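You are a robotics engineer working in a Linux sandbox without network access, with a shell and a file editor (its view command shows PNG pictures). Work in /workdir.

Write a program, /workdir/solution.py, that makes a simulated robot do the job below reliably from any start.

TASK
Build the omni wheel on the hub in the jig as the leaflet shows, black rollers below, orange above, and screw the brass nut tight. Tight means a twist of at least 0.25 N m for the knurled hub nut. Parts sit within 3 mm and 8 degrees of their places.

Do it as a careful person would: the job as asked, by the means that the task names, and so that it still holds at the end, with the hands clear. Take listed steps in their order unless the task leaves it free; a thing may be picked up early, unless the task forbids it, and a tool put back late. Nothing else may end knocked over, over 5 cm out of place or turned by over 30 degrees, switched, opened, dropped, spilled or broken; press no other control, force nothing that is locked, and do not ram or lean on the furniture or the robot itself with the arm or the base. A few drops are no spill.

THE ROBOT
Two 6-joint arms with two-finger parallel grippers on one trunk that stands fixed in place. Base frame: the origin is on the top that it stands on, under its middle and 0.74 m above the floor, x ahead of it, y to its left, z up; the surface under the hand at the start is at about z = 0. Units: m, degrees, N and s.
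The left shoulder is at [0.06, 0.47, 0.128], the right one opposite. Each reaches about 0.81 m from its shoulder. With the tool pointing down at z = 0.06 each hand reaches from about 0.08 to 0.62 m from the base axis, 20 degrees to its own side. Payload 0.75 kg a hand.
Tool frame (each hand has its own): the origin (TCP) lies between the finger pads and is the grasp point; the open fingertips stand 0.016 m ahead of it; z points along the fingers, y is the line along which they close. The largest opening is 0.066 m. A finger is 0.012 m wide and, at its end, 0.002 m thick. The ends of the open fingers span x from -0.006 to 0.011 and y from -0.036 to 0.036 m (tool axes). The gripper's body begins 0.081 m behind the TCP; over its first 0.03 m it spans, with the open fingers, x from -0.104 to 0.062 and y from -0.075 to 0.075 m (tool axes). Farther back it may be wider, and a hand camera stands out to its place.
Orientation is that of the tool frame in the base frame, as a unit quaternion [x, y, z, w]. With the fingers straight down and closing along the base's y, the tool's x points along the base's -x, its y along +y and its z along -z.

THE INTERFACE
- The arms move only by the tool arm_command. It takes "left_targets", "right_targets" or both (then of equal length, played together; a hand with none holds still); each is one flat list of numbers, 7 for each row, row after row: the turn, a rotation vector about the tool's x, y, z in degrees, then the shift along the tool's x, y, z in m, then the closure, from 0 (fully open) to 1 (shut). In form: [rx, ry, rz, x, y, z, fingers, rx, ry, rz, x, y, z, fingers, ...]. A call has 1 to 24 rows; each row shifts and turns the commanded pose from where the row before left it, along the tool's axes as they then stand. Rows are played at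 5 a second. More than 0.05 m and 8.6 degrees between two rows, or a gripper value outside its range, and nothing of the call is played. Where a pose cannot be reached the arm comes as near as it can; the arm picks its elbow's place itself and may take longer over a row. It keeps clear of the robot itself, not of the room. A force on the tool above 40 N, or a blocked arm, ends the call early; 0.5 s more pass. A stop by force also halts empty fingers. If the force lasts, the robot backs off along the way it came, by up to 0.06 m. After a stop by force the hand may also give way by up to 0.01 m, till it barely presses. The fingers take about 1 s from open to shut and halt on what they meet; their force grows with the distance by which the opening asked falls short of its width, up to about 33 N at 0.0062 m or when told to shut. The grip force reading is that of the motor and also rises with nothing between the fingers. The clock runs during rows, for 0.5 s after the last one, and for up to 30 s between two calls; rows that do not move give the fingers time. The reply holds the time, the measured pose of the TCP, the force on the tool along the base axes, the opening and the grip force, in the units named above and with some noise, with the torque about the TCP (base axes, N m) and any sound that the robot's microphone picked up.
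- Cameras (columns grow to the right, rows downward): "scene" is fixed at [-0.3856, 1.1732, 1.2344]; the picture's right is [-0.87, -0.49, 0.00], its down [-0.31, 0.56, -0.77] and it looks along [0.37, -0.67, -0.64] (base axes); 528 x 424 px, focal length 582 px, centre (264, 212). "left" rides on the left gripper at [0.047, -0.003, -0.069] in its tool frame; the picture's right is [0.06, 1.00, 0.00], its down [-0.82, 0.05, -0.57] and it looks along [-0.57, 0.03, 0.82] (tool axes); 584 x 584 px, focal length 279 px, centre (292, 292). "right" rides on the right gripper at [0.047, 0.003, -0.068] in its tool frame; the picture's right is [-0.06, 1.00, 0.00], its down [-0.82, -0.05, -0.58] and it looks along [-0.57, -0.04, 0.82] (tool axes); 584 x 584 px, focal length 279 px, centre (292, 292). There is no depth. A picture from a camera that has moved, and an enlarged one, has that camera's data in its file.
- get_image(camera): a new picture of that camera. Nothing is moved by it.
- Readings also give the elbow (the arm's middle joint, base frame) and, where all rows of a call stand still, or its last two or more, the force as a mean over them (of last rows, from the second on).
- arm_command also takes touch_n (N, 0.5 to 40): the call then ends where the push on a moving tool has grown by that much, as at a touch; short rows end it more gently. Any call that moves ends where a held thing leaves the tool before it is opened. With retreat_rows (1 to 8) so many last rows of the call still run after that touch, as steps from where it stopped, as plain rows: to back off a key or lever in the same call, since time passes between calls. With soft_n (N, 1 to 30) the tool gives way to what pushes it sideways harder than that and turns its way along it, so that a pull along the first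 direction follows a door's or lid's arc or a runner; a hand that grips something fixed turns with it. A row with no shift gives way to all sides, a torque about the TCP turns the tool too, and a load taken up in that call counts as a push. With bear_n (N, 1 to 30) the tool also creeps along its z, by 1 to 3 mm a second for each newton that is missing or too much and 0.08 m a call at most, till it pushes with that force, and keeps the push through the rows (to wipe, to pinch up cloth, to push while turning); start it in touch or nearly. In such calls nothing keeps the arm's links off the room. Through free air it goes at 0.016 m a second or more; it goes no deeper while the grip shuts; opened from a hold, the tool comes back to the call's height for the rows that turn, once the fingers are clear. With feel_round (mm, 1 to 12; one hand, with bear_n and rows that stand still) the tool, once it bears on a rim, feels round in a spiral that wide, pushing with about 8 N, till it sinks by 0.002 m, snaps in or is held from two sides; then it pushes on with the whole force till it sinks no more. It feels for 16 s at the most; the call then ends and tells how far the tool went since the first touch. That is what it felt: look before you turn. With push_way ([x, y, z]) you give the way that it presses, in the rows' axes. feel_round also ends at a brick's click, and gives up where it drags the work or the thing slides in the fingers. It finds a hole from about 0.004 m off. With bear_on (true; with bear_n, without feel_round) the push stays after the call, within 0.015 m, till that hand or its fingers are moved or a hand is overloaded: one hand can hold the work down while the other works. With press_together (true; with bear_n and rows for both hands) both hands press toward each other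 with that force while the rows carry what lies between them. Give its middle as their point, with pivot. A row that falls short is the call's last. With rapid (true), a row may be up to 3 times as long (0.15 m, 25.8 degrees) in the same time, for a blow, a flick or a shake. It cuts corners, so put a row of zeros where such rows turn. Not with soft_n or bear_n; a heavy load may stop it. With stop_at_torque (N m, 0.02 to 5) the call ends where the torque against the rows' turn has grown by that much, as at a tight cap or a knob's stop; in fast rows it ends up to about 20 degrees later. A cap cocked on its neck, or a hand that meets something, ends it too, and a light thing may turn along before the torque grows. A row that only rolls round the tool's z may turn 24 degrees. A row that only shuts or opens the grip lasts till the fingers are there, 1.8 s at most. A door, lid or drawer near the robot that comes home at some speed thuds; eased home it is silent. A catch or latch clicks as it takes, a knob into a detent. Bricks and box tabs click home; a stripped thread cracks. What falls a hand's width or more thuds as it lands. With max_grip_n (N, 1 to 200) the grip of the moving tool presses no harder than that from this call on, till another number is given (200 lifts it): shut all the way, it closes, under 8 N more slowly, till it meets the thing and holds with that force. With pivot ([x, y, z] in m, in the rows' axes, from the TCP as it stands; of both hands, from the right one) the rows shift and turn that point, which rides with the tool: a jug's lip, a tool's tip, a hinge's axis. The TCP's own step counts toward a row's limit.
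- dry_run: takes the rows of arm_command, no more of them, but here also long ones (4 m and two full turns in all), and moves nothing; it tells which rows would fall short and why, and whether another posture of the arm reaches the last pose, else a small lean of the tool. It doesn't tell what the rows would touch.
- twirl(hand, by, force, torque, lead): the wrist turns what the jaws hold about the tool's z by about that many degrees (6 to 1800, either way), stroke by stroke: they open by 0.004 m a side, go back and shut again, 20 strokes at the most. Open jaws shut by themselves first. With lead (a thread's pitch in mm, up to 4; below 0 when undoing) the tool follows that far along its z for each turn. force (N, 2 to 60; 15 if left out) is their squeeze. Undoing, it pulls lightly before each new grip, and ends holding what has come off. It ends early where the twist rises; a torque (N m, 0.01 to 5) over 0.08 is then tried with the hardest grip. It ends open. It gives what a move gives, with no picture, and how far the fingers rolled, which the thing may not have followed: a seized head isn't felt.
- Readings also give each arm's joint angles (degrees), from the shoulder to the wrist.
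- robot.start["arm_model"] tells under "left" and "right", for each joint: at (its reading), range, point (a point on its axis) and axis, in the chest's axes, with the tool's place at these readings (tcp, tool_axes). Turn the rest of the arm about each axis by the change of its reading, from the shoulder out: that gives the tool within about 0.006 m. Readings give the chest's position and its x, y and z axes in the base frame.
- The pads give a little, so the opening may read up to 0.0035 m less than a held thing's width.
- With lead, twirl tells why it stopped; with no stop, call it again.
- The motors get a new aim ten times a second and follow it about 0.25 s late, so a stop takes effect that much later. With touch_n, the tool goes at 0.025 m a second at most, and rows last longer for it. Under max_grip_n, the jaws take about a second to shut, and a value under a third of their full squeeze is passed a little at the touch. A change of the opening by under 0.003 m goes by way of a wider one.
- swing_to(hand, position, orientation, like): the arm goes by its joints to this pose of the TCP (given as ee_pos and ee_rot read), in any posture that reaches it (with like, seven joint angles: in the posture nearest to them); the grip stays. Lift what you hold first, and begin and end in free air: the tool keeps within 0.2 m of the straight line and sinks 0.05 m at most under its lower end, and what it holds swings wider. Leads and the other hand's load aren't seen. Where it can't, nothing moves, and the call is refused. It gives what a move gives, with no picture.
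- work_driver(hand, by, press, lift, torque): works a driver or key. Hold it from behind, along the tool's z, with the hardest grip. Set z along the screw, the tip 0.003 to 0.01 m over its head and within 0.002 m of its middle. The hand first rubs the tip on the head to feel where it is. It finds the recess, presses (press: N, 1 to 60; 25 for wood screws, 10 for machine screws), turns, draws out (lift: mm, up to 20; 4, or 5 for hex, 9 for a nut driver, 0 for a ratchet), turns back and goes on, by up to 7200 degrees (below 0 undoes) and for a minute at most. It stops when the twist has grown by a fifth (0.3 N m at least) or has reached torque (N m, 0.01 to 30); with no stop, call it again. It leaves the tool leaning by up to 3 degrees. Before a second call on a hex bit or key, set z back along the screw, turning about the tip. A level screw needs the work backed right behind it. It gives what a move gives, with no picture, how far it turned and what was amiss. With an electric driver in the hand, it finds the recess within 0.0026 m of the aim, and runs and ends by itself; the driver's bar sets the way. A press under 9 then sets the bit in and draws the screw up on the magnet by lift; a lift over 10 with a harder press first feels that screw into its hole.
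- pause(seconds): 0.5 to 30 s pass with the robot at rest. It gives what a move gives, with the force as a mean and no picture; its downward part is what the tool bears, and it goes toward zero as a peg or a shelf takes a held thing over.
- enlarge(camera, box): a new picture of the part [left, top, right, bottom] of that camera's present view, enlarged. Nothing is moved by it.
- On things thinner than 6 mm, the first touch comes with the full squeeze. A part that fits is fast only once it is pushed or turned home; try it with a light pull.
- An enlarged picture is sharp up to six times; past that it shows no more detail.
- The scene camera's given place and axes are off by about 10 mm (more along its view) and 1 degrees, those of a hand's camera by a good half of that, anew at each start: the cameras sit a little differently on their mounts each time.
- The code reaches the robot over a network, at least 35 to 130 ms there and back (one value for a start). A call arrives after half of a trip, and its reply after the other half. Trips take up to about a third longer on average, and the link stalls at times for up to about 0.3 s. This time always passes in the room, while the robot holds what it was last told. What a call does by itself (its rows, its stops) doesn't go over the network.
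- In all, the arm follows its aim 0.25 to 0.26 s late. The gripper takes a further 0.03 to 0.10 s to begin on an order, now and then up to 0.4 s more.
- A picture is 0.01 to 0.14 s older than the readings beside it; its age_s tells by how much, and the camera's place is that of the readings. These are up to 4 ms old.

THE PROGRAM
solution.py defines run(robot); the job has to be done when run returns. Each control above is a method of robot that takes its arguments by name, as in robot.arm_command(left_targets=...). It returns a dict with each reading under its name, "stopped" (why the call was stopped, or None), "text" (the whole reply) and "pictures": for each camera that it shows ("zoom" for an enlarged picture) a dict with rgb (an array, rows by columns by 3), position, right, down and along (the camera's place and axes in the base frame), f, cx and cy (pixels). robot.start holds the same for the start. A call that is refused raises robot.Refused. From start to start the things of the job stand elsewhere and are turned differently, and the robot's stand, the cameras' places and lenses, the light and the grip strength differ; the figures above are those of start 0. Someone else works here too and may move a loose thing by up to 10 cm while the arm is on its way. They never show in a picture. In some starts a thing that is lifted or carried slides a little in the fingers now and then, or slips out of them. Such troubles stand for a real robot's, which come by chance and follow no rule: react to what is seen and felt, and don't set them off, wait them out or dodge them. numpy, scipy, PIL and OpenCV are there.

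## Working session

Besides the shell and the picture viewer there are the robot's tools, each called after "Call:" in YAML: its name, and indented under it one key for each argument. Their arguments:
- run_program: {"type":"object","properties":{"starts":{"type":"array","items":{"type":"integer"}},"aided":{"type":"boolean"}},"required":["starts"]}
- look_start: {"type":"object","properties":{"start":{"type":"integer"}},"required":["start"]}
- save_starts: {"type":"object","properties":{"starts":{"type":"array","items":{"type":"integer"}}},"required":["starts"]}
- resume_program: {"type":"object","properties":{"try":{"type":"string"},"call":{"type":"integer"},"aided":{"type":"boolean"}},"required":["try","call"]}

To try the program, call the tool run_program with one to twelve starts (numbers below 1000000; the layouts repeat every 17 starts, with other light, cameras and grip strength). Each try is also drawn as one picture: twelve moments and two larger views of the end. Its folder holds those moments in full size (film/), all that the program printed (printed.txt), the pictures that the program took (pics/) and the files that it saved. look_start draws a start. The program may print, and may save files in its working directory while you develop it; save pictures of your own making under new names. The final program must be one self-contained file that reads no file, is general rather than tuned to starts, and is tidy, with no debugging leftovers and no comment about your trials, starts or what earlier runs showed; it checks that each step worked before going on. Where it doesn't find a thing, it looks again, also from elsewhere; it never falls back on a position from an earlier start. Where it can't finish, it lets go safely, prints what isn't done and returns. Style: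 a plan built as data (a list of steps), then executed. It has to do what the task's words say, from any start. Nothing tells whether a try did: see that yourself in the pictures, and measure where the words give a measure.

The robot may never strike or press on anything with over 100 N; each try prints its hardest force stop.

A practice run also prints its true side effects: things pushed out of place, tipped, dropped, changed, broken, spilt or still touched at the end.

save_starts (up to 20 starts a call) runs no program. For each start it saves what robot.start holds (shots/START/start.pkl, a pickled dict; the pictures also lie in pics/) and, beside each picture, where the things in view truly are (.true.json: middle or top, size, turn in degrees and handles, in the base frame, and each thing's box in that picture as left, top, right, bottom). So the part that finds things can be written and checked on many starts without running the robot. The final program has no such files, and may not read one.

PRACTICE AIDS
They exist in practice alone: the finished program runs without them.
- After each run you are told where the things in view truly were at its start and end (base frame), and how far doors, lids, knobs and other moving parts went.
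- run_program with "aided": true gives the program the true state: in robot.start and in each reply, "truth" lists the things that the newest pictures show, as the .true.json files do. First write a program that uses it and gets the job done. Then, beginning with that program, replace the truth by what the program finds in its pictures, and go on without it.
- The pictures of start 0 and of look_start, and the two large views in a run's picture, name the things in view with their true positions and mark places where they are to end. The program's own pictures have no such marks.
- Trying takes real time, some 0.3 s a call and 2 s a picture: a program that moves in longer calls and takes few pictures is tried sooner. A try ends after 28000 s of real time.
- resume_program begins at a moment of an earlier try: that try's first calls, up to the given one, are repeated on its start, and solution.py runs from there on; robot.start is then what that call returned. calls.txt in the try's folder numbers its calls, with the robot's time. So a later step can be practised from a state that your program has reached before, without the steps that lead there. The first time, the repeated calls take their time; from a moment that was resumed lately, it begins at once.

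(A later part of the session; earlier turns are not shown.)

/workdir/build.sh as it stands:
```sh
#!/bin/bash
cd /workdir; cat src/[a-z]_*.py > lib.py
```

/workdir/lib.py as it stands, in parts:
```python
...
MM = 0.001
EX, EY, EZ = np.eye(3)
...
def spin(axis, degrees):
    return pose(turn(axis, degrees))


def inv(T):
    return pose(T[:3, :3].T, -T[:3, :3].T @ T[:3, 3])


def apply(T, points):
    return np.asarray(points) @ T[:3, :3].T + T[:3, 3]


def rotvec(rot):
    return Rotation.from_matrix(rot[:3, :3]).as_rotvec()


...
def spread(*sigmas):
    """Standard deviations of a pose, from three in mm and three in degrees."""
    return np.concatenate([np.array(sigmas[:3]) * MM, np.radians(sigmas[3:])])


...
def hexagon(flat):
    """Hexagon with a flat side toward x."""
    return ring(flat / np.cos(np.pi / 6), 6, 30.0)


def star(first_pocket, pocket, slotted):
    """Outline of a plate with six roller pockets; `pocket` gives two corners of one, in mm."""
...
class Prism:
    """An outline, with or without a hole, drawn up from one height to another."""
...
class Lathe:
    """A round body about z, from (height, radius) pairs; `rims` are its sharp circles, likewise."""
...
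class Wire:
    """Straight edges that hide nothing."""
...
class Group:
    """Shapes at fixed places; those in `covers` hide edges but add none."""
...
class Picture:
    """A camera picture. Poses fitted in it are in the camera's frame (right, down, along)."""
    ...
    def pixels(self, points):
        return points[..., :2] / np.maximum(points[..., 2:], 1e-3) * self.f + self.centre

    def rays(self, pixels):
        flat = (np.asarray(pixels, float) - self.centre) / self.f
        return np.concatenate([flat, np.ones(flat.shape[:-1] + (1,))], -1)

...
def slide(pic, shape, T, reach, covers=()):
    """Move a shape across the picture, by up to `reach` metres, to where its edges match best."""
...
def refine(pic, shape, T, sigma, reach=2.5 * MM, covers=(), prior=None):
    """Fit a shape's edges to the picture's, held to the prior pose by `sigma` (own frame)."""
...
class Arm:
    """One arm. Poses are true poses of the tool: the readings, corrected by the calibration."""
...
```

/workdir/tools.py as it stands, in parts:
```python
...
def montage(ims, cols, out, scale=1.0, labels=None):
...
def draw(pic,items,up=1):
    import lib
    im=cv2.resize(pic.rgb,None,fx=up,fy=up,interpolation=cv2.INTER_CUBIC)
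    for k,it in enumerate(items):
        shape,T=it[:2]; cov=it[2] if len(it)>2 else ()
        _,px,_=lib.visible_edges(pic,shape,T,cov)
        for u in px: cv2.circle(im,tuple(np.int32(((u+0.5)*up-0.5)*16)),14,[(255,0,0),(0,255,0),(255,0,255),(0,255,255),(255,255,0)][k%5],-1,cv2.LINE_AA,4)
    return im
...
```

Call:
run_program:
  starts: [9,10,11,12,13,14,15,16]

```text
start 9: the program ran to its end; ended at 50 s after 52 calls; force stops 0; side effects: none; picture: runs/011_start9/film.png
truly, at the start (base frame, m): slotted plate middle [0.378, 0.176, 0.006], turned 154.0 degrees; middle plate middle [0.191, -0.187, 0.015], turned 43.0 degrees; cover plate middle [0.484, -0.181, 0.006], turned -82.0 degrees; wheel roller middle [0.147, 0.247, 0.013], turned -126.0 degrees; wheel roller middle [0.187, 0.488, 0.013], turned 33.0 degrees; wheel roller middle [0.449, 0.411, 0.013], turned 58.0 degrees; wheel roller middle [0.21, 0.029, 0.013], turned -125.0 degrees; wheel roller middle [0.13, 0.137, 0.013], turned -1.0 degrees; wheel roller middle [0.259, 0.48, 0.013], turned 80.0 degrees; wheel roller middle [0.382, -0.525, 0.013], turned 96.0 degrees; wheel roller middle [0.394, -0.345, 0.021], turned -80.0 degrees; wheel roller middle [0.328, -0.358, 0.021], turned -80.0 degrees; wheel roller middle [0.322, -0.477, 0.013], turned 20.0 degrees; wheel roller middle [0.461, -0.366, 0.013], turned 133.0 degrees; wheel roller middle [0.218, -0.481, 0.013], turned 36.0 degrees; knurled hub nut middle [0.391, 0.481, 0.007], turned 101.0 degrees
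truly, at the end (base frame, m): slotted plate middle [0.378, 0.176, 0.006], turned 154.0 degrees; middle plate middle [0.191, -0.187, 0.015], turned 43.0 degrees; cover plate middle [0.484, -0.181, 0.006], turned -82.0 degrees; wheel roller middle [0.147, 0.247, 0.013], turned -126.0 degrees; wheel roller middle [0.187, 0.488, 0.013], turned 33.0 degrees; wheel roller middle [0.449, 0.411, 0.013], turned 58.0 degrees; wheel roller middle [0.21, 0.029, 0.013], turned -125.0 degrees; wheel roller middle [0.13, 0.137, 0.013], turned -1.0 degrees; wheel roller middle [0.259, 0.48, 0.013], turned 80.0 degrees; wheel roller middle [0.382, -0.525, 0.013], turned 96.0 degrees; wheel roller middle [0.394, -0.345, 0.021], turned -80.0 degrees; wheel roller middle [0.328, -0.358, 0.021], turned -80.0 degrees; wheel roller middle [0.322, -0.477, 0.013], turned 20.0 degrees; wheel roller middle [0.461, -0.366, 0.013], turned 133.0 degrees; wheel roller middle [0.218, -0.481, 0.013], turned 36.0 degrees; knurled hub nut middle [0.391, 0.481, 0.007], turned 101.0 degrees

start 10: the program ran to its end; ended at 49 s after 52 calls; force stops 0; side effects: none; picture: runs/011_start10/film.png
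truly, at the start (base frame, m): slotted plate middle [0.188, 0.254, 0.006], turned 105.0 degrees; middle plate middle [0.158, 0.05, 0.015], turned -30.0 degrees; cover plate middle [0.494, -0.099, 0.006], turned -172.0 degrees; wheel roller middle [0.416, 0.428, 0.017], turned -16.0 degrees; wheel roller middle [0.344, 0.327, 0.013], turned 149.0 degrees; wheel roller middle [0.253, 0.616, 0.013], turned -76.0 degrees; wheel roller middle [0.467, 0.284, 0.013], turned 110.0 degrees; wheel roller middle [0.469, 0.361, 0.013], turned -25.0 degrees; wheel roller middle [0.377, 0.151, 0.014], turned 25.0 degrees; wheel roller middle [0.092, -0.198, 0.013], turned -30.0 degrees; wheel roller middle [0.355, -0.398, 0.013], turned 101.0 degrees; wheel roller middle [0.51, -0.23, 0.013], turned 133.0 degrees; wheel roller middle [0.195, -0.163, 0.013], turned -35.0 degrees; wheel roller middle [0.447, -0.308, 0.013], turned -101.0 degrees; wheel roller middle [0.123, -0.31, 0.013], turned -101.0 degrees; knurled hub nut middle [0.422, 0.215, 0.007], turned -101.0 degrees
truly, at the end (base frame, m): slotted plate middle [0.188, 0.254, 0.006], turned 105.0 degrees; middle plate middle [0.158, 0.05, 0.015], turned -30.0 degrees; cover plate middle [0.494, -0.099, 0.006], turned -172.0 degrees; wheel roller middle [0.416, 0.428, 0.017], turned -16.0 degrees; wheel roller middle [0.344, 0.327, 0.013], turned 149.0 degrees; wheel roller middle [0.253, 0.616, 0.013], turned -76.0 degrees; wheel roller middle [0.467, 0.284, 0.013], turned 110.0 degrees; wheel roller middle [0.469, 0.361, 0.013], turned -25.0 degrees; wheel roller middle [0.377, 0.151, 0.014], turned 25.0 degrees; wheel roller middle [0.092, -0.198, 0.013], turned -30.0 degrees; wheel roller middle [0.355, -0.398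, 0.013], turned 101.0 degrees; wheel roller middle [0.51, -0.23, 0.013], turned 133.0 degrees; wheel roller middle [0.195, -0.163, 0.013], turned -35.0 degrees; wheel roller middle [0.447, -0.308, 0.013], turned -101.0 degrees; wheel roller middle [0.123, -0.31, 0.013], turned -101.0 degrees; knurled hub nut middle [0.422, 0.215, 0.007], turned -101.0 degrees

start 11: the program ran to its end; ended at 52 s after 52 calls; force stops 0; side effects: none; picture: runs/011_start11/film.png
truly, at the start (base frame, m): slotted plate middle [0.366, 0.234, 0.006], turned -88.0 degrees; middle plate middle [0.271, -0.098, 0.015], turned 179.0 degrees; cover plate middle [0.563, -0.188, 0.006], turned 178.0 degrees; wheel roller middle [0.517, 0.537, 0.013], turned 156.0 degrees; wheel roller middle [0.295, 0.295, 0.013], turned -180.0 degrees; wheel roller middle [0.433, 0.589, 0.013], turned -130.0 degrees; wheel roller middle [0.203, 0.047, 0.013], turned -17.0 degrees; wheel roller middle [0.084, 0.321, 0.013], turned 74.0 degrees; wheel roller middle [0.424, 0.382, 0.021], turned 122.0 degrees; wheel roller middle [0.036, -0.224, 0.013], turned -172.0 degrees; wheel roller middle [0.355, -0.386, 0.013], turned 86.0 degrees; wheel roller middle [0.416, -0.035, 0.013], turned -18.0 degrees; wheel roller middle [0.108, -0.011, 0.013], turned 160.0 degrees; wheel roller middle [0.185, -0.38, 0.013], turned 121.0 degrees; wheel roller middle [0.494, -0.053, 0.013], turned -34.0 degrees; knurled hub nut middle [0.423, 0.064, 0.007], turned 4.0 degrees
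truly, at the end (base frame, m): slotted plate middle [0.366, 0.234, 0.006], turned -88.0 degrees; middle plate middle [0.271, -0.098, 0.015], turned 179.0 degrees; cover plate middle [0.563, -0.188, 0.006], turned 178.0 degrees; wheel roller middle [0.517, 0.537, 0.013], turned 156.0 degrees; wheel roller middle [0.295, 0.295, 0.013], turned -180.0 degrees; wheel roller middle [0.203, 0.047, 0.013], turned -17.0 degrees; wheel roller middle [0.084, 0.321, 0.013], turned 74.0 degrees; wheel roller middle [0.424, 0.382, 0.021], turned 122.0 degrees; wheel roller middle [0.036, -0.224, 0.013], turned -172.0 degrees; wheel roller middle [0.355, -0.386, 0.013], turned 86.0 degrees; wheel roller middle [0.416, -0.035, 0.013], turned -18.0 degrees; wheel roller middle [0.108, -0.011, 0.013], turned 160.0 degrees; wheel roller middle [0.185, -0.38, 0.013], turned 121.0 degrees; wheel roller middle [0.494, -0.053, 0.013], turned -34.0 degrees; knurled hub nut middle [0.423, 0.064, 0.007], turned 4.0 degrees; roller board middle [0.326, 0.421, 0.006], turned -83.0 degrees

start 12: the program ran to its end; ended at 55 s after 52 calls; force stops 0; side effects: none; picture: runs/011_start12/film.png
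truly, at the start (base frame, m): slotted plate middle [0.182, 0.137, 0.006], turned -72.0 degrees; middle plate middle [0.141, -0.075, 0.015], turned -96.0 degrees; cover plate middle [0.372, -0.212, 0.006], turned -98.0 degrees; wheel roller middle [0.483, 0.176, 0.013], turned -178.0 degrees; wheel roller middle [0.376, 0.164, 0.013], turned -172.0 degrees; wheel roller middle [0.462, 0.008, 0.013], turned -136.0 degrees; wheel roller middle [0.429, 0.441, 0.013], turned -40.0 degrees; wheel roller middle [0.225, 0.485, 0.013], turned -99.0 degrees; wheel roller middle [0.382, 0.264, 0.013], turned -161.0 degrees; wheel roller middle [0.158, -0.217, 0.013], turned -110.0 degrees; wheel roller middle [0.206, -0.492, 0.013], turned 132.0 degrees; wheel roller middle [0.48, -0.497, 0.013], turned -147.0 degrees; wheel roller middle [0.344, -0.496, 0.013], turned 104.0 degrees; wheel roller middle [0.517, -0.282, 0.013], turned 51.0 degrees; wheel roller middle [0.422, -0.43, 0.013], turned 95.0 degrees; knurled hub nut middle [0.343, 0.102, 0.007], turned -35.0 degrees
truly, at the end (base frame, m): slotted plate middle [0.182, 0.137, 0.006], turned -72.0 degrees; middle plate middle [0.141, -0.075, 0.015], turned -96.0 degrees; cover plate middle [0.372, -0.212, 0.006], turned -98.0 degrees; wheel roller middle [0.483, 0.176, 0.013], turned -178.0 degrees; wheel roller middle [0.376, 0.164, 0.013], turned -172.0 degrees; wheel roller middle [0.462, 0.008, 0.013], turned -136.0 degrees; wheel roller middle [0.429, 0.441, 0.013], turned -40.0 degrees; wheel roller middle [0.225, 0.485, 0.013], turned -99.0 degrees; wheel roller middle [0.382, 0.264, 0.013], turned -161.0 degrees; wheel roller middle [0.158, -0.217, 0.013], turned -110.0 degrees; wheel roller middle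 [0.206, -0.492, 0.013], turned 132.0 degrees; wheel roller middle [0.48, -0.497, 0.013], turned -147.0 degrees; wheel roller middle [0.344, -0.496, 0.013], turned 104.0 degrees; wheel roller middle [0.517, -0.282, 0.013], turned 51.0 degrees; wheel roller middle [0.422, -0.43, 0.013], turned 95.0 degrees; knurled hub nut middle [0.343, 0.102, 0.007], turned -35.0 degrees

start 13: the program ran to its end; ended at 50 s after 52 calls; force stops 0; side effects: none; picture: runs/011_start13/film.png
truly, at the start (base frame, m): slotted plate middle [0.164, 0.22, 0.006], turned -116.0 degrees; middle plate middle [0.252, -0.089, 0.015], turned -92.0 degrees; cover plate middle [0.429, -0.099, 0.006], turned -97.0 degrees; wheel roller middle [0.344, 0.255, 0.013], turned 2.0 degrees; wheel roller middle [0.309, 0.45, 0.022], turned -93.0 degrees; wheel roller middle [0.313, 0.279, 0.013], turned -145.0 degrees; wheel roller middle [0.191, 0.545, 0.013], turned -108.0 degrees; wheel roller middle [0.475, 0.245, 0.013], turned -41.0 degrees; wheel roller middle [0.428, 0.312, 0.013], turned 34.0 degrees; wheel roller middle [0.474, -0.281, 0.013], turned -1.0 degrees; wheel roller middle [0.291, -0.362, 0.013], turned -111.0 degrees; wheel roller middle [0.211, 0.042, 0.013], turned -114.0 degrees; wheel roller middle [0.16, -0.336, 0.013], turned -99.0 degrees; wheel roller middle [0.562, -0.25, 0.013], turned -149.0 degrees; wheel roller middle [0.419, -0.397, 0.013], turned 53.0 degrees; knurled hub nut middle [0.451, 0.041, 0.007], turned 87.0 degrees
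truly, at the end (base frame, m): slotted plate middle [0.164, 0.22, 0.006], turned -116.0 degrees; middle plate middle [0.252, -0.089, 0.015], turned -92.0 degrees; cover plate middle [0.429, -0.099, 0.006], turned -97.0 degrees; wheel roller middle [0.344, 0.255, 0.013], turned 2.0 degrees; wheel roller middle [0.309, 0.45, 0.022], turned -93.0 degrees; wheel roller middle [0.313, 0.279, 0.013], turned -145.0 degrees; wheel roller middle [0.191, 0.545, 0.013], turned -108.0 degrees; wheel roller middle [0.475, 0.245, 0.013], turned -41.0 degrees; wheel roller middle [0.428, 0.312, 0.013], turned 34.0 degrees; wheel roller middle [0.474, -0.281, 0.013], turned -1.0 degrees; wheel roller middle [0.291, -0.362, 0.013], turned -111.0 degrees; wheel roller middle [0.211, 0.042, 0.013], turned -114.0 degrees; wheel roller middle [0.16, -0.336, 0.013], turned -99.0 degrees; wheel roller middle [0.562, -0.25, 0.013], turned -149.0 degrees; wheel roller middle [0.419, -0.397, 0.013], turned 53.0 degrees; knurled hub nut middle [0.451, 0.041, 0.007], turned 87.0 degrees

start 14: the program ran to its end; ended at 51 s after 52 calls; force stops 0; side effects: none; picture: runs/011_start14/film.png
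truly, at the start (base frame, m): slotted plate middle [0.167, 0.167, 0.006], turned 160.0 degrees; middle plate middle [0.191, -0.077, 0.015], turned 136.0 degrees; cover plate middle [0.445, -0.014, 0.006], turned 84.0 degrees; wheel roller middle [0.475, 0.517, 0.013], turned -75.0 degrees; wheel roller middle [0.474, 0.43, 0.013], turned 55.0 degrees; wheel roller middle [0.369, 0.522, 0.013], turned -59.0 degrees; wheel roller middle [0.431, 0.154, 0.013], turned -23.0 degrees; wheel roller middle [0.445, 0.244, 0.013], turned -62.0 degrees; wheel roller middle [0.376, 0.321, 0.021], turned 164.0 degrees; wheel roller middle [0.174, -0.247, 0.013], turned -44.0 degrees; wheel roller middle [0.286, -0.324, 0.013], turned 32.0 degrees; wheel roller middle [0.124, -0.345, 0.013], turned 70.0 degrees; wheel roller middle [0.451, -0.322, 0.013], turned -68.0 degrees; wheel roller middle [0.356, -0.366, 0.013], turned 1.0 degrees; wheel roller middle [0.37, -0.142, 0.021], turned -1.0 degrees; knurled hub nut middle [0.482, 0.316, 0.007], turned 13.0 degrees
truly, at the end (base frame, m): slotted plate middle [0.167, 0.167, 0.006], turned 160.0 degrees; middle plate middle [0.191, -0.077, 0.015], turned 136.0 degrees; cover plate middle [0.445, -0.014, 0.006], turned 84.0 degrees; wheel roller middle [0.475, 0.517, 0.013], turned -75.0 degrees; wheel roller middle [0.474, 0.43, 0.013], turned 55.0 degrees; wheel roller middle [0.369, 0.522, 0.013], turned -59.0 degrees; wheel roller middle [0.431, 0.154, 0.013], turned -23.0 degrees; wheel roller middle [0.445, 0.244, 0.013], turned -62.0 degrees; wheel roller middle [0.376, 0.321, 0.021], turned 164.0 degrees; wheel roller middle [0.174, -0.247, 0.013], turned -44.0 degrees; wheel roller middle [0.286, -0.324, 0.013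], turned 32.0 degrees; wheel roller middle [0.124, -0.345, 0.013], turned 70.0 degrees; wheel roller middle [0.451, -0.322, 0.013], turned -68.0 degrees; wheel roller middle [0.356, -0.366, 0.013], turned 1.0 degrees; wheel roller middle [0.37, -0.142, 0.021], turned -1.0 degrees; knurled hub nut middle [0.482, 0.316, 0.007], turned 13.0 degrees

start 15: the program ran to its end; ended at 54 s after 52 calls; force stops 0; side effects: none; picture: runs/011_start15/film.png
truly, at the start (base frame, m): slotted plate middle [0.386, 0.139, 0.006], turned -12.0 degrees; middle plate middle [0.159, -0.045, 0.015], turned -89.0 degrees; cover plate middle [0.451, -0.229, 0.006], turned -87.0 degrees; wheel roller middle [0.195, 0.29, 0.021], turned 19.0 degrees; wheel roller middle [0.461, 0.414, 0.013], turned -75.0 degrees; wheel roller middle [0.483, 0.309, 0.013], turned 96.0 degrees; wheel roller middle [0.385, 0.478, 0.013], turned -122.0 degrees; wheel roller middle [0.395, 0.29, 0.015], turned -158.0 degrees; wheel roller middle [0.231, 0.446, 0.013], turned 155.0 degrees; wheel roller middle [0.092, -0.253, 0.021], turned -45.0 degrees; wheel roller middle [0.569, -0.269, 0.013], turned -74.0 degrees; wheel roller middle [0.191, -0.185, 0.021], turned 90.0 degrees; wheel roller middle [0.358, -0.39, 0.013], turned 102.0 degrees; wheel roller middle [0.284, -0.45, 0.013], turned 98.0 degrees; wheel roller middle [0.476, -0.4, 0.013], turned 69.0 degrees; knurled hub nut middle [0.4, -0.026, 0.007], turned -108.0 degrees
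truly, at the end (base frame, m): slotted plate middle [0.386, 0.139, 0.006], turned -12.0 degrees; middle plate middle [0.159, -0.045, 0.015], turned -89.0 degrees; cover plate middle [0.451, -0.229, 0.006], turned -87.0 degrees; wheel roller middle [0.195, 0.29, 0.021], turned 19.0 degrees; wheel roller middle [0.461, 0.414, 0.013], turned -75.0 degrees; wheel roller middle [0.483, 0.309, 0.013], turned 96.0 degrees; wheel roller middle [0.385, 0.478, 0.013], turned -122.0 degrees; wheel roller middle [0.395, 0.29, 0.015], turned -158.0 degrees; wheel roller middle [0.231, 0.446, 0.013], turned 155.0 degrees; wheel roller middle [0.092, -0.253, 0.021], turned -45.0 degrees; wheel roller middle [0.569, -0.269, 0.013], turned -74.0 degrees; wheel roller middle [0.191, -0.185, 0.021], turned 90.0 degrees; wheel roller middle [0.358, -0.39, 0.013], turned 102.0 degrees; wheel roller middle [0.284, -0.45, 0.013], turned 98.0 degrees; wheel roller middle [0.476, -0.4, 0.013], turned 69.0 degrees; knurled hub nut middle [0.4, -0.026, 0.007], turned -108.0 degrees

start 16: the program ran to its end; ended at 51 s after 52 calls; force stops 0; side effects: none; picture: runs/011_start16/film.png
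truly, at the start (base frame, m): slotted plate middle [0.31, 0.122, 0.006], turned -154.0 degrees; middle plate middle [0.183, -0.177, 0.015], turned 98.0 degrees; cover plate middle [0.426, -0.186, 0.006], turned 106.0 degrees; wheel roller middle [0.494, 0.359, 0.013], turned 175.0 degrees; wheel roller middle [0.455, 0.191, 0.013], turned 8.0 degrees; wheel roller middle [0.095, 0.341, 0.013], turned 114.0 degrees; wheel roller middle [0.322, 0.47, 0.013], turned -82.0 degrees; wheel roller middle [0.34, 0.258, 0.013], turned -23.0 degrees; wheel roller middle [0.606, -0.263, 0.013], turned -164.0 degrees; wheel roller middle [0.539, -0.34, 0.013], turned 48.0 degrees; wheel roller middle [0.125, -0.311, 0.013], turned 35.0 degrees; wheel roller middle [0.271, -0.398, 0.021], turned -163.0 degrees; wheel roller middle [0.211, -0.466, 0.013], turned -179.0 degrees; wheel roller middle [0.429, -0.466, 0.013], turned -152.0 degrees; knurled hub nut middle [0.466, 0.253, 0.007], turned -102.0 degrees; hex hub middle [0.33, -0.01, 0.057], turned -90.0 degrees
truly, at the end (base frame, m): slotted plate middle [0.31, 0.122, 0.006], turned -154.0 degrees; middle plate middle [0.183, -0.177, 0.015], turned 98.0 degrees; cover plate middle [0.426, -0.186, 0.006], turned 106.0 degrees; wheel roller middle [0.494, 0.359, 0.013], turned 175.0 degrees; wheel roller middle [0.455, 0.191, 0.013], turned 8.0 degrees; wheel roller middle [0.464, 0.44, 0.013], turned -172.0 degrees; wheel roller middle [0.095, 0.341, 0.013], turned 114.0 degrees; wheel roller middle [0.322, 0.47, 0.013], turned -82.0 degrees; wheel roller middle [0.34, 0.258, 0.013], turned -23.0 degrees; wheel roller middle [0.606, -0.263, 0.013], turned -164.0 degrees; wheel roller middle [0.539, -0.34, 0.013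], turned 48.0 degrees; wheel roller middle [0.125, -0.311, 0.013], turned 35.0 degrees; wheel roller middle [0.271, -0.398, 0.021], turned -163.0 degrees; wheel roller middle [0.211, -0.466, 0.013], turned -179.0 degrees; wheel roller middle [0.429, -0.466, 0.013], turned -152.0 degrees; knurled hub nut middle [0.466, 0.253, 0.007], turned -102.0 degrees
```

```bash
cd /workdir && mkdir -p data && for k in $(seq 0 16); do cp runs/01[01]_start$k/survey.pkl data/s$k.pkl; done; python -c "
from tools import *
ims=[];lab=[]
for k in range(17):
    st,out=pickle.load(open('data/s%d.pkl'%k,'rb'))
    w=[o for o in out if o[1]=='wide']
    ims.append(w[5][3]['rgb'][:400]); lab.append('%d L'%k)
    if k in (0,5,11): ims.append(w[12][3]['rgb'][:400]); lab.append('%d R'%k)
montage(ims,5,'tmp/m1.png',0.66,labels=lab)
"
```

```text
(no output)
```

View /workdir/tmp/m1.png

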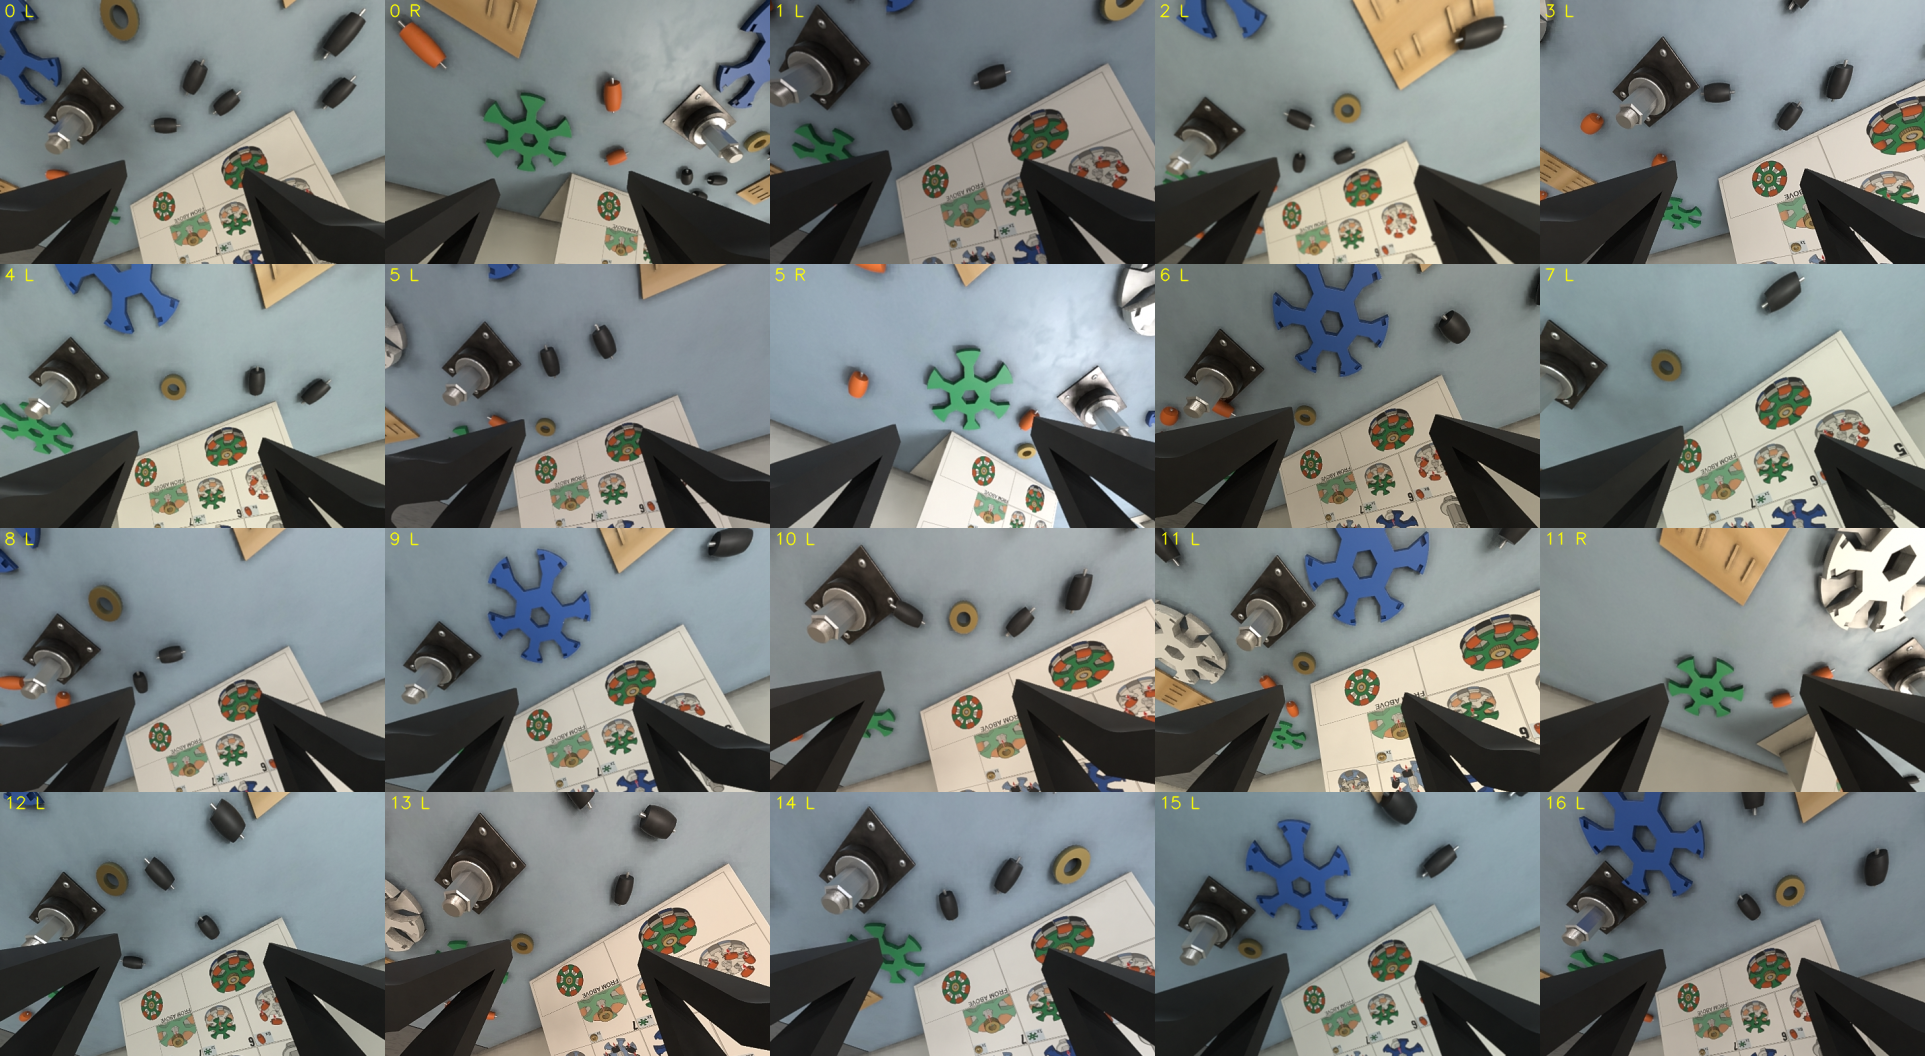

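```bash
cd /workdir && cat runs/010_start3/pics/$(ls runs/010_start3/pics | grep json | sed -n 6p); python -c "
from tools import *
st,out=pickle.load(open('data/s3.pkl','rb'))
for o in out[:5]: print(o[:3],{k:v for k,v in o[3].items() if k!='rgb'})
"
cat > src/d_parts.py <<'E'


# ---------------------------------------------------------------- models of the parts

ROLLER_RADIUS, NUT_HEIGHT = 12.7 * MM, 14 * MM
SLOT_DEPTH = 5.5 * MM
FLANGE_TOP, HEX_TOP, STUD_TOP = 34.6 * MM, 89 * MM, 104.9 * MM
PAD = np.array([3.5, 0.0, 0.0]) * MM


def millimetres(values):
    return np.array(values, float) * MM


def plate_layer(first_pocket, slotted, low, high):
    outline = star(first_pocket, [(34, 11), (48, 19 if slotted else 20)], slotted)
    return Prism(outline, low * MM, high * MM, hexagon(13.3 * MM))


def roller_shape():
    """A barrel with a pin through it, along x."""
    along = np.linspace(-18, 18, 13)
    barrel = millimetres(np.column_stack([along, 12.7 - 2.45 * (along / 18) ** 2]))
    parts = [Lathe(barrel, barrel[[0, -1]])]
    parts += [Lathe(millimetres([(a, 1.9), (b, 1.9)]), millimetres([(end, 1.9)]))
              for a, b, end in ((18, 25, 25), (-25, -18, -25))]
    return Group([(part, spin(EY, 90)) for part in parts])


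def jig_shape():
    """The jig with the hub in it; x is along its foot plate and square to two flats of the hub."""
    foot = millimetres([(59.4, 34.6), (-59.4, 34.6), (-59.4, -34.6), (59.4, -34.6)])
    corners = hexagon(13.05 * MM)
    return Group([Prism(foot, 0.0, 5.6 * MM, step=3 * MM),
                  Lathe(millimetres([(5.6, 30), (30.5, 30)]), millimetres([(30.5, 30)])),
                  Lathe(millimetres([(30.5, 25.1), (34.6, 25.1)]), millimetres([(34.6, 25.1)])),
                  Prism(corners, FLANGE_TOP, 86.75 * MM, step=2 * MM),
                  Prism(hexagon(11 * MM), 86.75 * MM, HEX_TOP, step=2 * MM),
                  Wire([[(*c, FLANGE_TOP), (*c, 86.75 * MM)] for c in corners], 3 * MM),
                  Lathe(millimetres([(89, 9.93), (102.9, 9.93), (104.9, 7.95)]),
                        millimetres([(102.9, 9.93), (104.9, 7.95)]))])


def finger_edges(opening):
    """The outline of both fingertips as the hand's camera sees it, in the tool frame."""
    lines = millimetres([[(8.8, 1.4, 15.5), (14.3, 13.6, -12)], [(8.8, 0, 15.5), (8.8, 1.4, 15.5)],
                         [(8.8, 0, 15.5), (-1.2, 0, 15.5)], [(-1.2, 0, 15.5), (-17.6, 4.6, -30)]])
    lines += EY * opening / 2
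    return Wire(np.vstack([lines, lines * (1, -1, 1)]), 0.8 * MM)


def finger_corners(opening):
    """Corner points of each finger, in the tool frame."""
    one = millimetres([(8.8, 0, 15.5), (8.8, 1.4, 15.5), (-1.2, 0, 15.5), (14.3, 13.6, -12), (-17.6, 4.6, -30),
                       (-25, 8, -45), (21, 8, -45), (21, 25, -33), (-25, 25, -33), (21, 65, -55), (-25, 65, -55)])
    one += EY * opening / 2
    return one, one * (1, -1, 1)


SHAPES = {
    "jig": jig_shape(),
    "blue": Group([plate_layer(0, True, 0, 12)]),
    "white": Group([plate_layer(0, False, 0, 12), plate_layer(30, True, 12, 30)]),
    "green": Group([plate_layer(30, False, 0, 12)]),
    "black": roller_shape(),
    "orange": roller_shape(),
    "nut": Lathe(millimetres([(0, 20.7), (13, 20.7), (14, 20.1)]),
                 millimetres([(0, 20.7), (14, 20.1), (14, 10.4)]), bore=10.4 * MM),
}
E
./build.sh; cat > t11.py <<'E'
from tools import *
from lib import *
import time
class R: pass
def fit_mount(arm,zooms):
    T=inv(arm.stated_mount); sig=spread(6,6,6,0.7,0.7,0.7); prior=T.copy()
    fits=[]
    for op,pic in zooms:
        sh=finger_edges(op)
        best=None
        for s in (0.92,1,1.08):
            T0=prior.copy(); T0[:3,3]*=s
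            f=refine(pic,sh,slide(pic,sh,T0,0.012).T,sig,0.003,prior=prior)
            if best is None or f.score>best.score: best=f
        fits.append(refine(pic,sh,best.T,sig,0.001,prior=prior))
    return fits
ims=[]
for k in range(17):
    st,out=pickle.load(open('data/s%d.pkl'%k,'rb')); r=R(); r.start=st
    for s in ('left','right'):
        a=Arm(r,s); z=[(o[2],Picture(o[3])) for o in out if o[0]==s and o[1]=='zoom']
        t=time.time(); fits=fit_mount(a,z)
        print(k,s,[round(o,4) for o,_ in z],*[' | %.2f %s %s'%(f.score,(inv(f.T)-a.stated_mount)[:3,3]*1000,np.degrees(rotvec(inv(f.T)[:3,:3]@a.stated_mount[:3,:3].T))) for f in fits])
        if k in (1,5,11): ims+=[draw(p,[(finger_edges(o),f.T)]) for (o,p),f in zip(z,fits)]
montage(ims,4,'tmp/m1.png',0.8)
E
python t11.py
```

```text
{"position": [0.1112, 0.2686, 0.3008], "right": [0.9485, 0.3165, -0.0091], "down": [0.2298, -0.6686, 0.7072], "along": [0.2177, -0.6729, -0.707], "f": 279.1, "cx": 292.0, "cy": 292.0, "age_s": 0.028}('left', 'wide', 0.0659) {'position': array([0.17, 0.47, 0.31]), 'right': array([-0.06,  1.  , -0.  ]), 'down': array([0.81, 0.05, 0.59]), 'along': array([ 0.58,  0.04, -0.81]), 'f': 279.1, 'cx': 292.0, 'cy': 292.0, 'age_s': 0.018}
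('left', 'wide', 0.0659) {'position': array([0.07, 0.36, 0.31]), 'right': array([ 0.99,  0.15, -0.  ]), 'down': array([ 0.13, -0.8 ,  0.59]), 'along': array([ 0.09, -0.58, -0.81]), 'f': 279.1, 'cx': 292.0, 'cy': 292.0, 'age_s': 0.039}
('left', 'wide', 0.0659) {'position': array([0.11, 0.27, 0.3 ]), 'right': array([ 0.95,  0.32, -0.01]), 'down': array([ 0.23, -0.67,  0.71]), 'along': array([ 0.22, -0.67, -0.71]), 'f': 279.1, 'cx': 292.0, 'cy': 292.0, 'age_s': 0.028}
('left', 'zoom', 0.0249) {'position': array([0.11, 0.27, 0.3 ]), 'right': array([ 0.95,  0.31, -0.01]), 'down': array([ 0.23, -0.67,  0.71]), 'along': array([ 0.22, -0.67, -0.71]), 'f': 543.3, 'cx': 292.0, 'cy': 295.9, 'age_s': 0.041}
('left', 'zoom', 0.0658) {'position': array([0.11, 0.27, 0.3 ]), 'right': array([ 0.95,  0.31, -0.01]), 'down': array([ 0.23, -0.67,  0.71]), 'along': array([ 0.21, -0.68, -0.7 ]), 'f': 543.3, 'cx': 292.0, 'cy': 295.9, 'age_s': 0.032}
0 left [0.0252, 0.0652]  | 0.95 [ 5.25  2.75 -5.78] [-0.32  0.23 -0.48]  | 0.92 [ 5.58  2.76 -5.95] [-0.31  0.09 -0.45]
0 right [0.0255, 0.0658]  | 0.96 [6.11 9.61 4.75] [0.1  0.41 0.3 ]  | 0.94 [ 6.25 10.02  5.32] [0.33 0.15 0.37]
1 left [0.0247, 0.0658]  | 0.95 [-2.08  3.09 -0.37] [-0.28 -0.13 -0.23]  | 0.94 [-2.32  3.3   0.54] [-0.19 -0.2  -0.09]
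1 right [0.0245, 0.0662]  | 0.97 [ 2.43  2.39 -0.37] [ 0.02 -0.06 -0.08]  | 0.97 [ 2.79  2.14 -0.3 ] [-0.02 -0.28 -0.35]
2 left [0.0246, 0.0657]  | 0.96 [-2.29  0.26  6.21] [-0.02  0.51 -0.26]  | 0.98 [-2.14  0.45  6.44] [ 0.03  0.38 -0.03]
2 right [0.0246, 0.0662]  | 0.97 [-6.26 -5.11  6.54] [-0.31 -0.18  0.54]  | 0.92 [-6.03 -5.28  6.32] [-0.37 -0.27  0.41]
3 left [0.0249, 0.0658]  | 0.97 [ 4.3  -4.78 -1.03] [-0.03  0.04 -0.46]  | 0.93 [ 4.05 -4.67  0.04] [-0.06 -0.12 -0.34]
3 right [0.025, 0.066]  | 0.95 [ 2.92  1.12 -7.62] [0.33 0.21 0.59]  | 0.97 [ 2.21  1.06 -5.5 ] [0.34 0.08 0.53]
4 left [0.0255, 0.0657]  | 0.97 [ 7.01 -4.66 -1.5 ] [-0.35  0.37 -0.23]  | 0.93 [ 7.21 -4.75 -1.29] [-0.41  0.22 -0.17]
4 right [0.025, 0.0658]  | 0.97 [ 4.7  -3.5  -4.59] [ 0.14 -0.38  0.42]  | 0.96 [ 4.06 -3.5  -2.82] [ 0.15 -0.49  0.37]
5 left [0.0252, 0.0659]  | 0.96 [  5.27  -2.95 -10.35] [ 0.5  -0.03 -0.82]  | 0.92 [ 5.12 -2.96 -9.67] [ 0.46 -0.12 -0.76]
5 right [0.0254, 0.066]  | 0.97 [-1.18  0.49  1.42] [0.87 0.3  0.6 ]  | 0.95 [-1.47  0.27  2.16] [0.76 0.28 0.5 ]
6 left [0.0257, 0.0657]  | 0.97 [-7.   -7.85  2.61] [-0.4  -0.26  0.15]  | 0.95 [-7.22 -7.89  3.58] [-0.5  -0.31  0.25]
6 right [0.0244, 0.0663]  | 0.98 [ 1.68 -3.59 -1.67] [-0.05  0.04  0.39]  | 0.95 [ 2.53 -3.84 -3.27] [-0.13 -0.04  0.21]
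7 left [0.0247, 0.066]  | 0.94 [ 1.3  -9.67  4.63] [-0.18  0.28 -0.55]  | 0.94 [ 1.32 -9.47  5.39] [-0.18  0.08 -0.35]
7 right [0.0247, 0.0661]  | 0.93 [ 2.66  5.31 -9.66] [ 0.55  0.02 -0.17]  | 0.96 [ 2.83  5.36 -9.63] [ 0.57 -0.06 -0.22]
8 left [0.0254, 0.0655]  | 0.97 [ 3.6  -3.12 -1.21] [-0.41 -0.32 -0.14]  | 0.96 [ 3.82 -2.85 -0.93] [-0.36 -0.51  0.12]
8 right [0.0247, 0.066]  | 0.97 [-2.28  0.29 -2.99] [ 0.25 -0.43 -0.22]  | 0.97 [-2.52  0.07 -2.04] [ 0.21 -0.53 -0.41]
9 left [0.025, 0.0655]  | 0.97 [ 6.74 -0.29 -9.91] [-0.32  0.57 -0.21]  | 0.98 [ 6.01  0.02 -7.91] [-0.26  0.47 -0.  ]
9 right [0.0248, 0.0658]  | 0.97 [2.33 0.   7.18] [0.11 0.07 0.19]  | 0.98 [ 2.01 -0.05  8.32] [ 0.11 -0.08  0.1 ]
10 left [0.0244, 0.066]  | 0.96 [-3.67  6.46 -1.47] [-0.51 -0.27 -0.27]  | 0.86 [-3.44  7.02 -2.16] [-0.32 -0.31  0.01]
10 right [0.0254, 0.0656]  | 0.98 [-3.06 -4.7   4.64] [-0.52 -0.18  0.35]  | 0.92 [-2.86 -4.91  4.83] [-0.62 -0.37  0.13]
11 left [0.0254, 0.0652]  | 0.95 [ 4.75  2.38 -6.7 ] [ 0.16 -0.04 -0.41]  | 0.93 [ 4.55  2.75 -5.98] [ 0.27 -0.12 -0.15]
11 right [0.0257, 0.0655]  | 0.97 [-3.33 -1.09  0.48] [ 0.02 -0.22  0.47]  | 0.98 [-3.75 -1.21  1.92] [-0.03 -0.31  0.39]
12 left [0.0246, 0.0663]  | 0.98 [-9.7   0.05  7.1 ] [-0.29  0.27 -0.26]  | 0.95 [-9.13  0.11  6.8 ] [-0.25 -0.01 -0.15]
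12 right [0.0248, 0.0662]  | 0.84 [ 3.85 -4.29 -0.85] [-0.38  0.24 -2.07]  | 0.81 [ 4.52  6.34 -2.07] [0.82 0.25 2.45]
13 left [0.0246, 0.0664]  | 0.97 [-1.23  0.89 -3.15] [-0.02 -0.1  -0.31]  | 0.96 [-0.96  1.06 -2.89] [ 0.02 -0.32 -0.15]
13 right [0.0254, 0.0656]  | 0.96 [-0.34  3.31 -2.63] [ 0.09 -0.31  0.51]  | 0.95 [-0.07  3.45 -2.8 ] [ 0.18 -0.44  0.47]
14 left [0.0245, 0.066]  | 0.97 [-10.74   0.75  17.  ] [ 0.02  0.03 -0.27]  | 0.42 [-10.73  -0.21   5.55] [0.02 0.06 0.34]
14 right [0.0257, 0.0653]  | 0.95 [-0.46 -7.8  -4.94] [0.13 0.27 0.29]  | 0.94 [-0.99 -7.89 -3.79] [0.05 0.26 0.15]
15 left [0.0253, 0.0654]  | 0.92 [ 2.75 -2.77  2.34] [-0.34 -0.21 -0.05]  | 0.92 [ 2.97 -2.76  2.28] [-0.38 -0.31  0.08]
15 right [0.0253, 0.0656]  | 0.95 [-7.88  4.23 11.85] [ 0.33 -0.09  0.25]  | 0.97 [-7.64  4.21 11.81] [ 0.32 -0.23  0.15]
16 left [0.0254, 0.0659]  | 0.97 [-0.71  0.85  4.58] [ 0.09  0.05 -0.51]  | 0.96 [-0.3   0.95  4.39] [ 0.12 -0.14 -0.38]
16 right [0.0254, 0.0653]  | 0.97 [-7.24  0.29  4.65] [-0.03  0.15  0.37]  | 0.96 [-7.31  0.16  4.94] [-0.1   0.12  0.26]
```

View /workdir/tmp/m1.png

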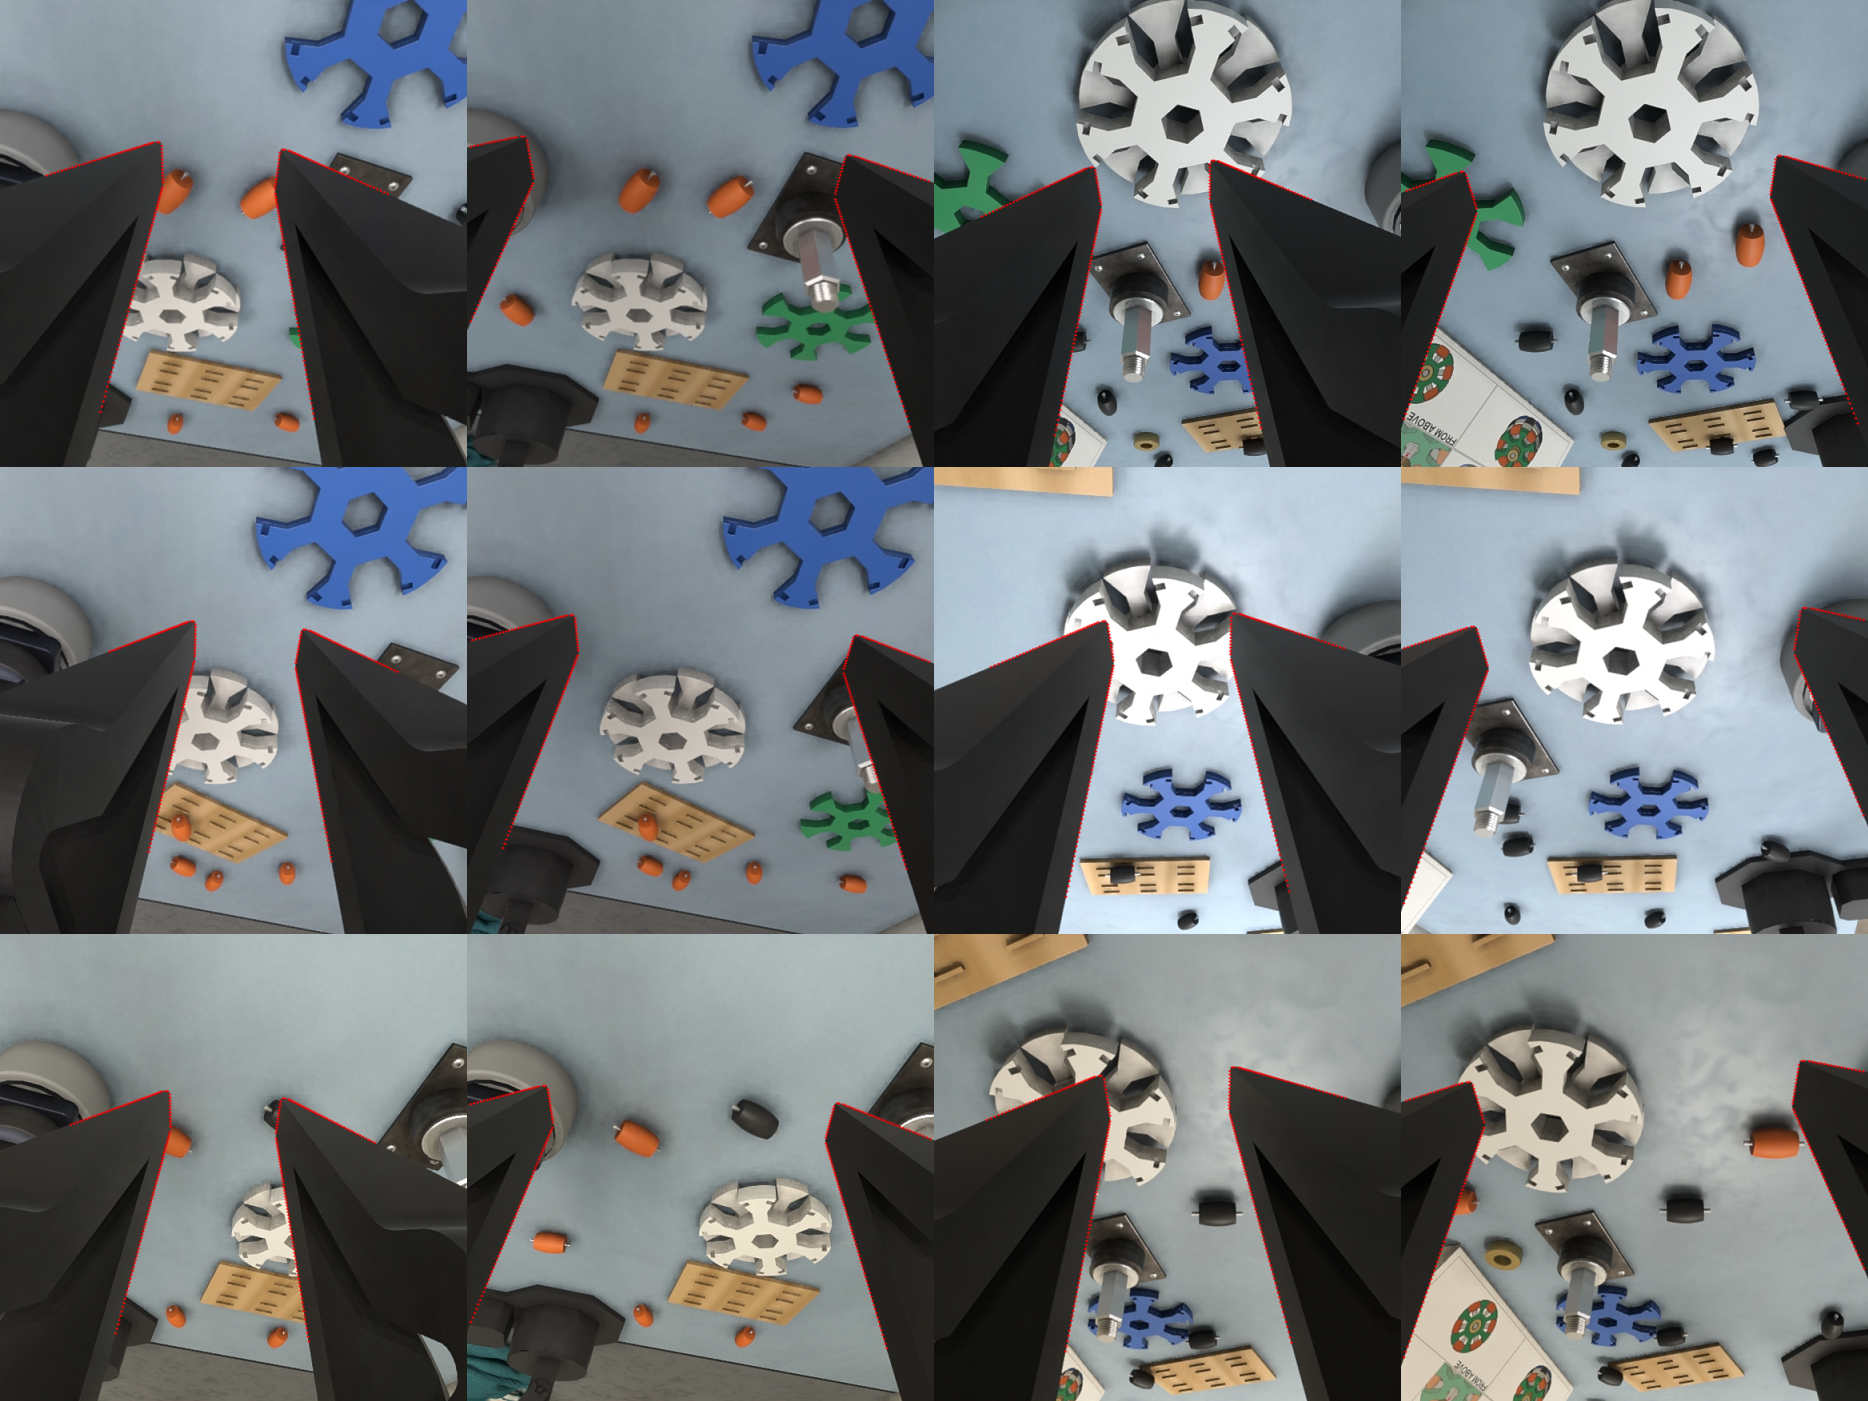

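```bash
cd /workdir && cat > t12.py <<'E'
from tools import *
from lib import *
def classes(pic,camera):
    h,w=pic.rgb.shape[:2]
    uv=np.stack(np.meshgrid(np.arange(w),np.arange(h)),-1)
    ray=pic.rays(uv)@camera[:3,:3].T
    t=-camera[2,3]/np.minimum(ray[...,2],-1e-3); P=camera[:3,3]+t[...,None]*ray
    ok=(P[...,0]>0.08)&(P[...,0]<0.52)&(abs(P[...,1])<0.6)&~pic.blind
    L=np.log(cv2.GaussianBlur(pic.rgb.astype(np.float32),(0,0),1.0)+8)
    m=L.mean(2); ok&=m>np.percentile(m[ok],80)-0.6
    L=L-np.median(L[ok],0)
    return L
def blind(pic,mount,op):
    m=np.zeros(pic.rgb.shape[:2],np.uint8)
    for c in finger_corners(op):
        px=pic.pixels(apply(inv(mount),c)); cv2.fillConvexPoly(m,cv2.convexHull(np.int32(px)),1)
    return m>0
ims=[]
for k,i in ((1,6),(5,13),(11,12),(13,5),(4,9),(10,3)):
    st,out=pickle.load(open('data/s%d.pkl'%k,'rb')); w=[o for o in out if o[1]=='wide'][i]
    p=Picture(w[3]); p.blind[330:]=True
    L=classes(p,p.stated); r,g,b=np.moveaxis(L,2,0)
    f=lambda v,s:np.uint8(np.clip(128+v*s,0,255))[:330]
    ims+=[p.rgb[:330],f(L.mean(2),100),f(r-b,90),f(g-(r+b)/2,250)]
montage(ims,4,'tmp/m1.png',0.8)
E
python t12.py
```

```text
(no output)
```

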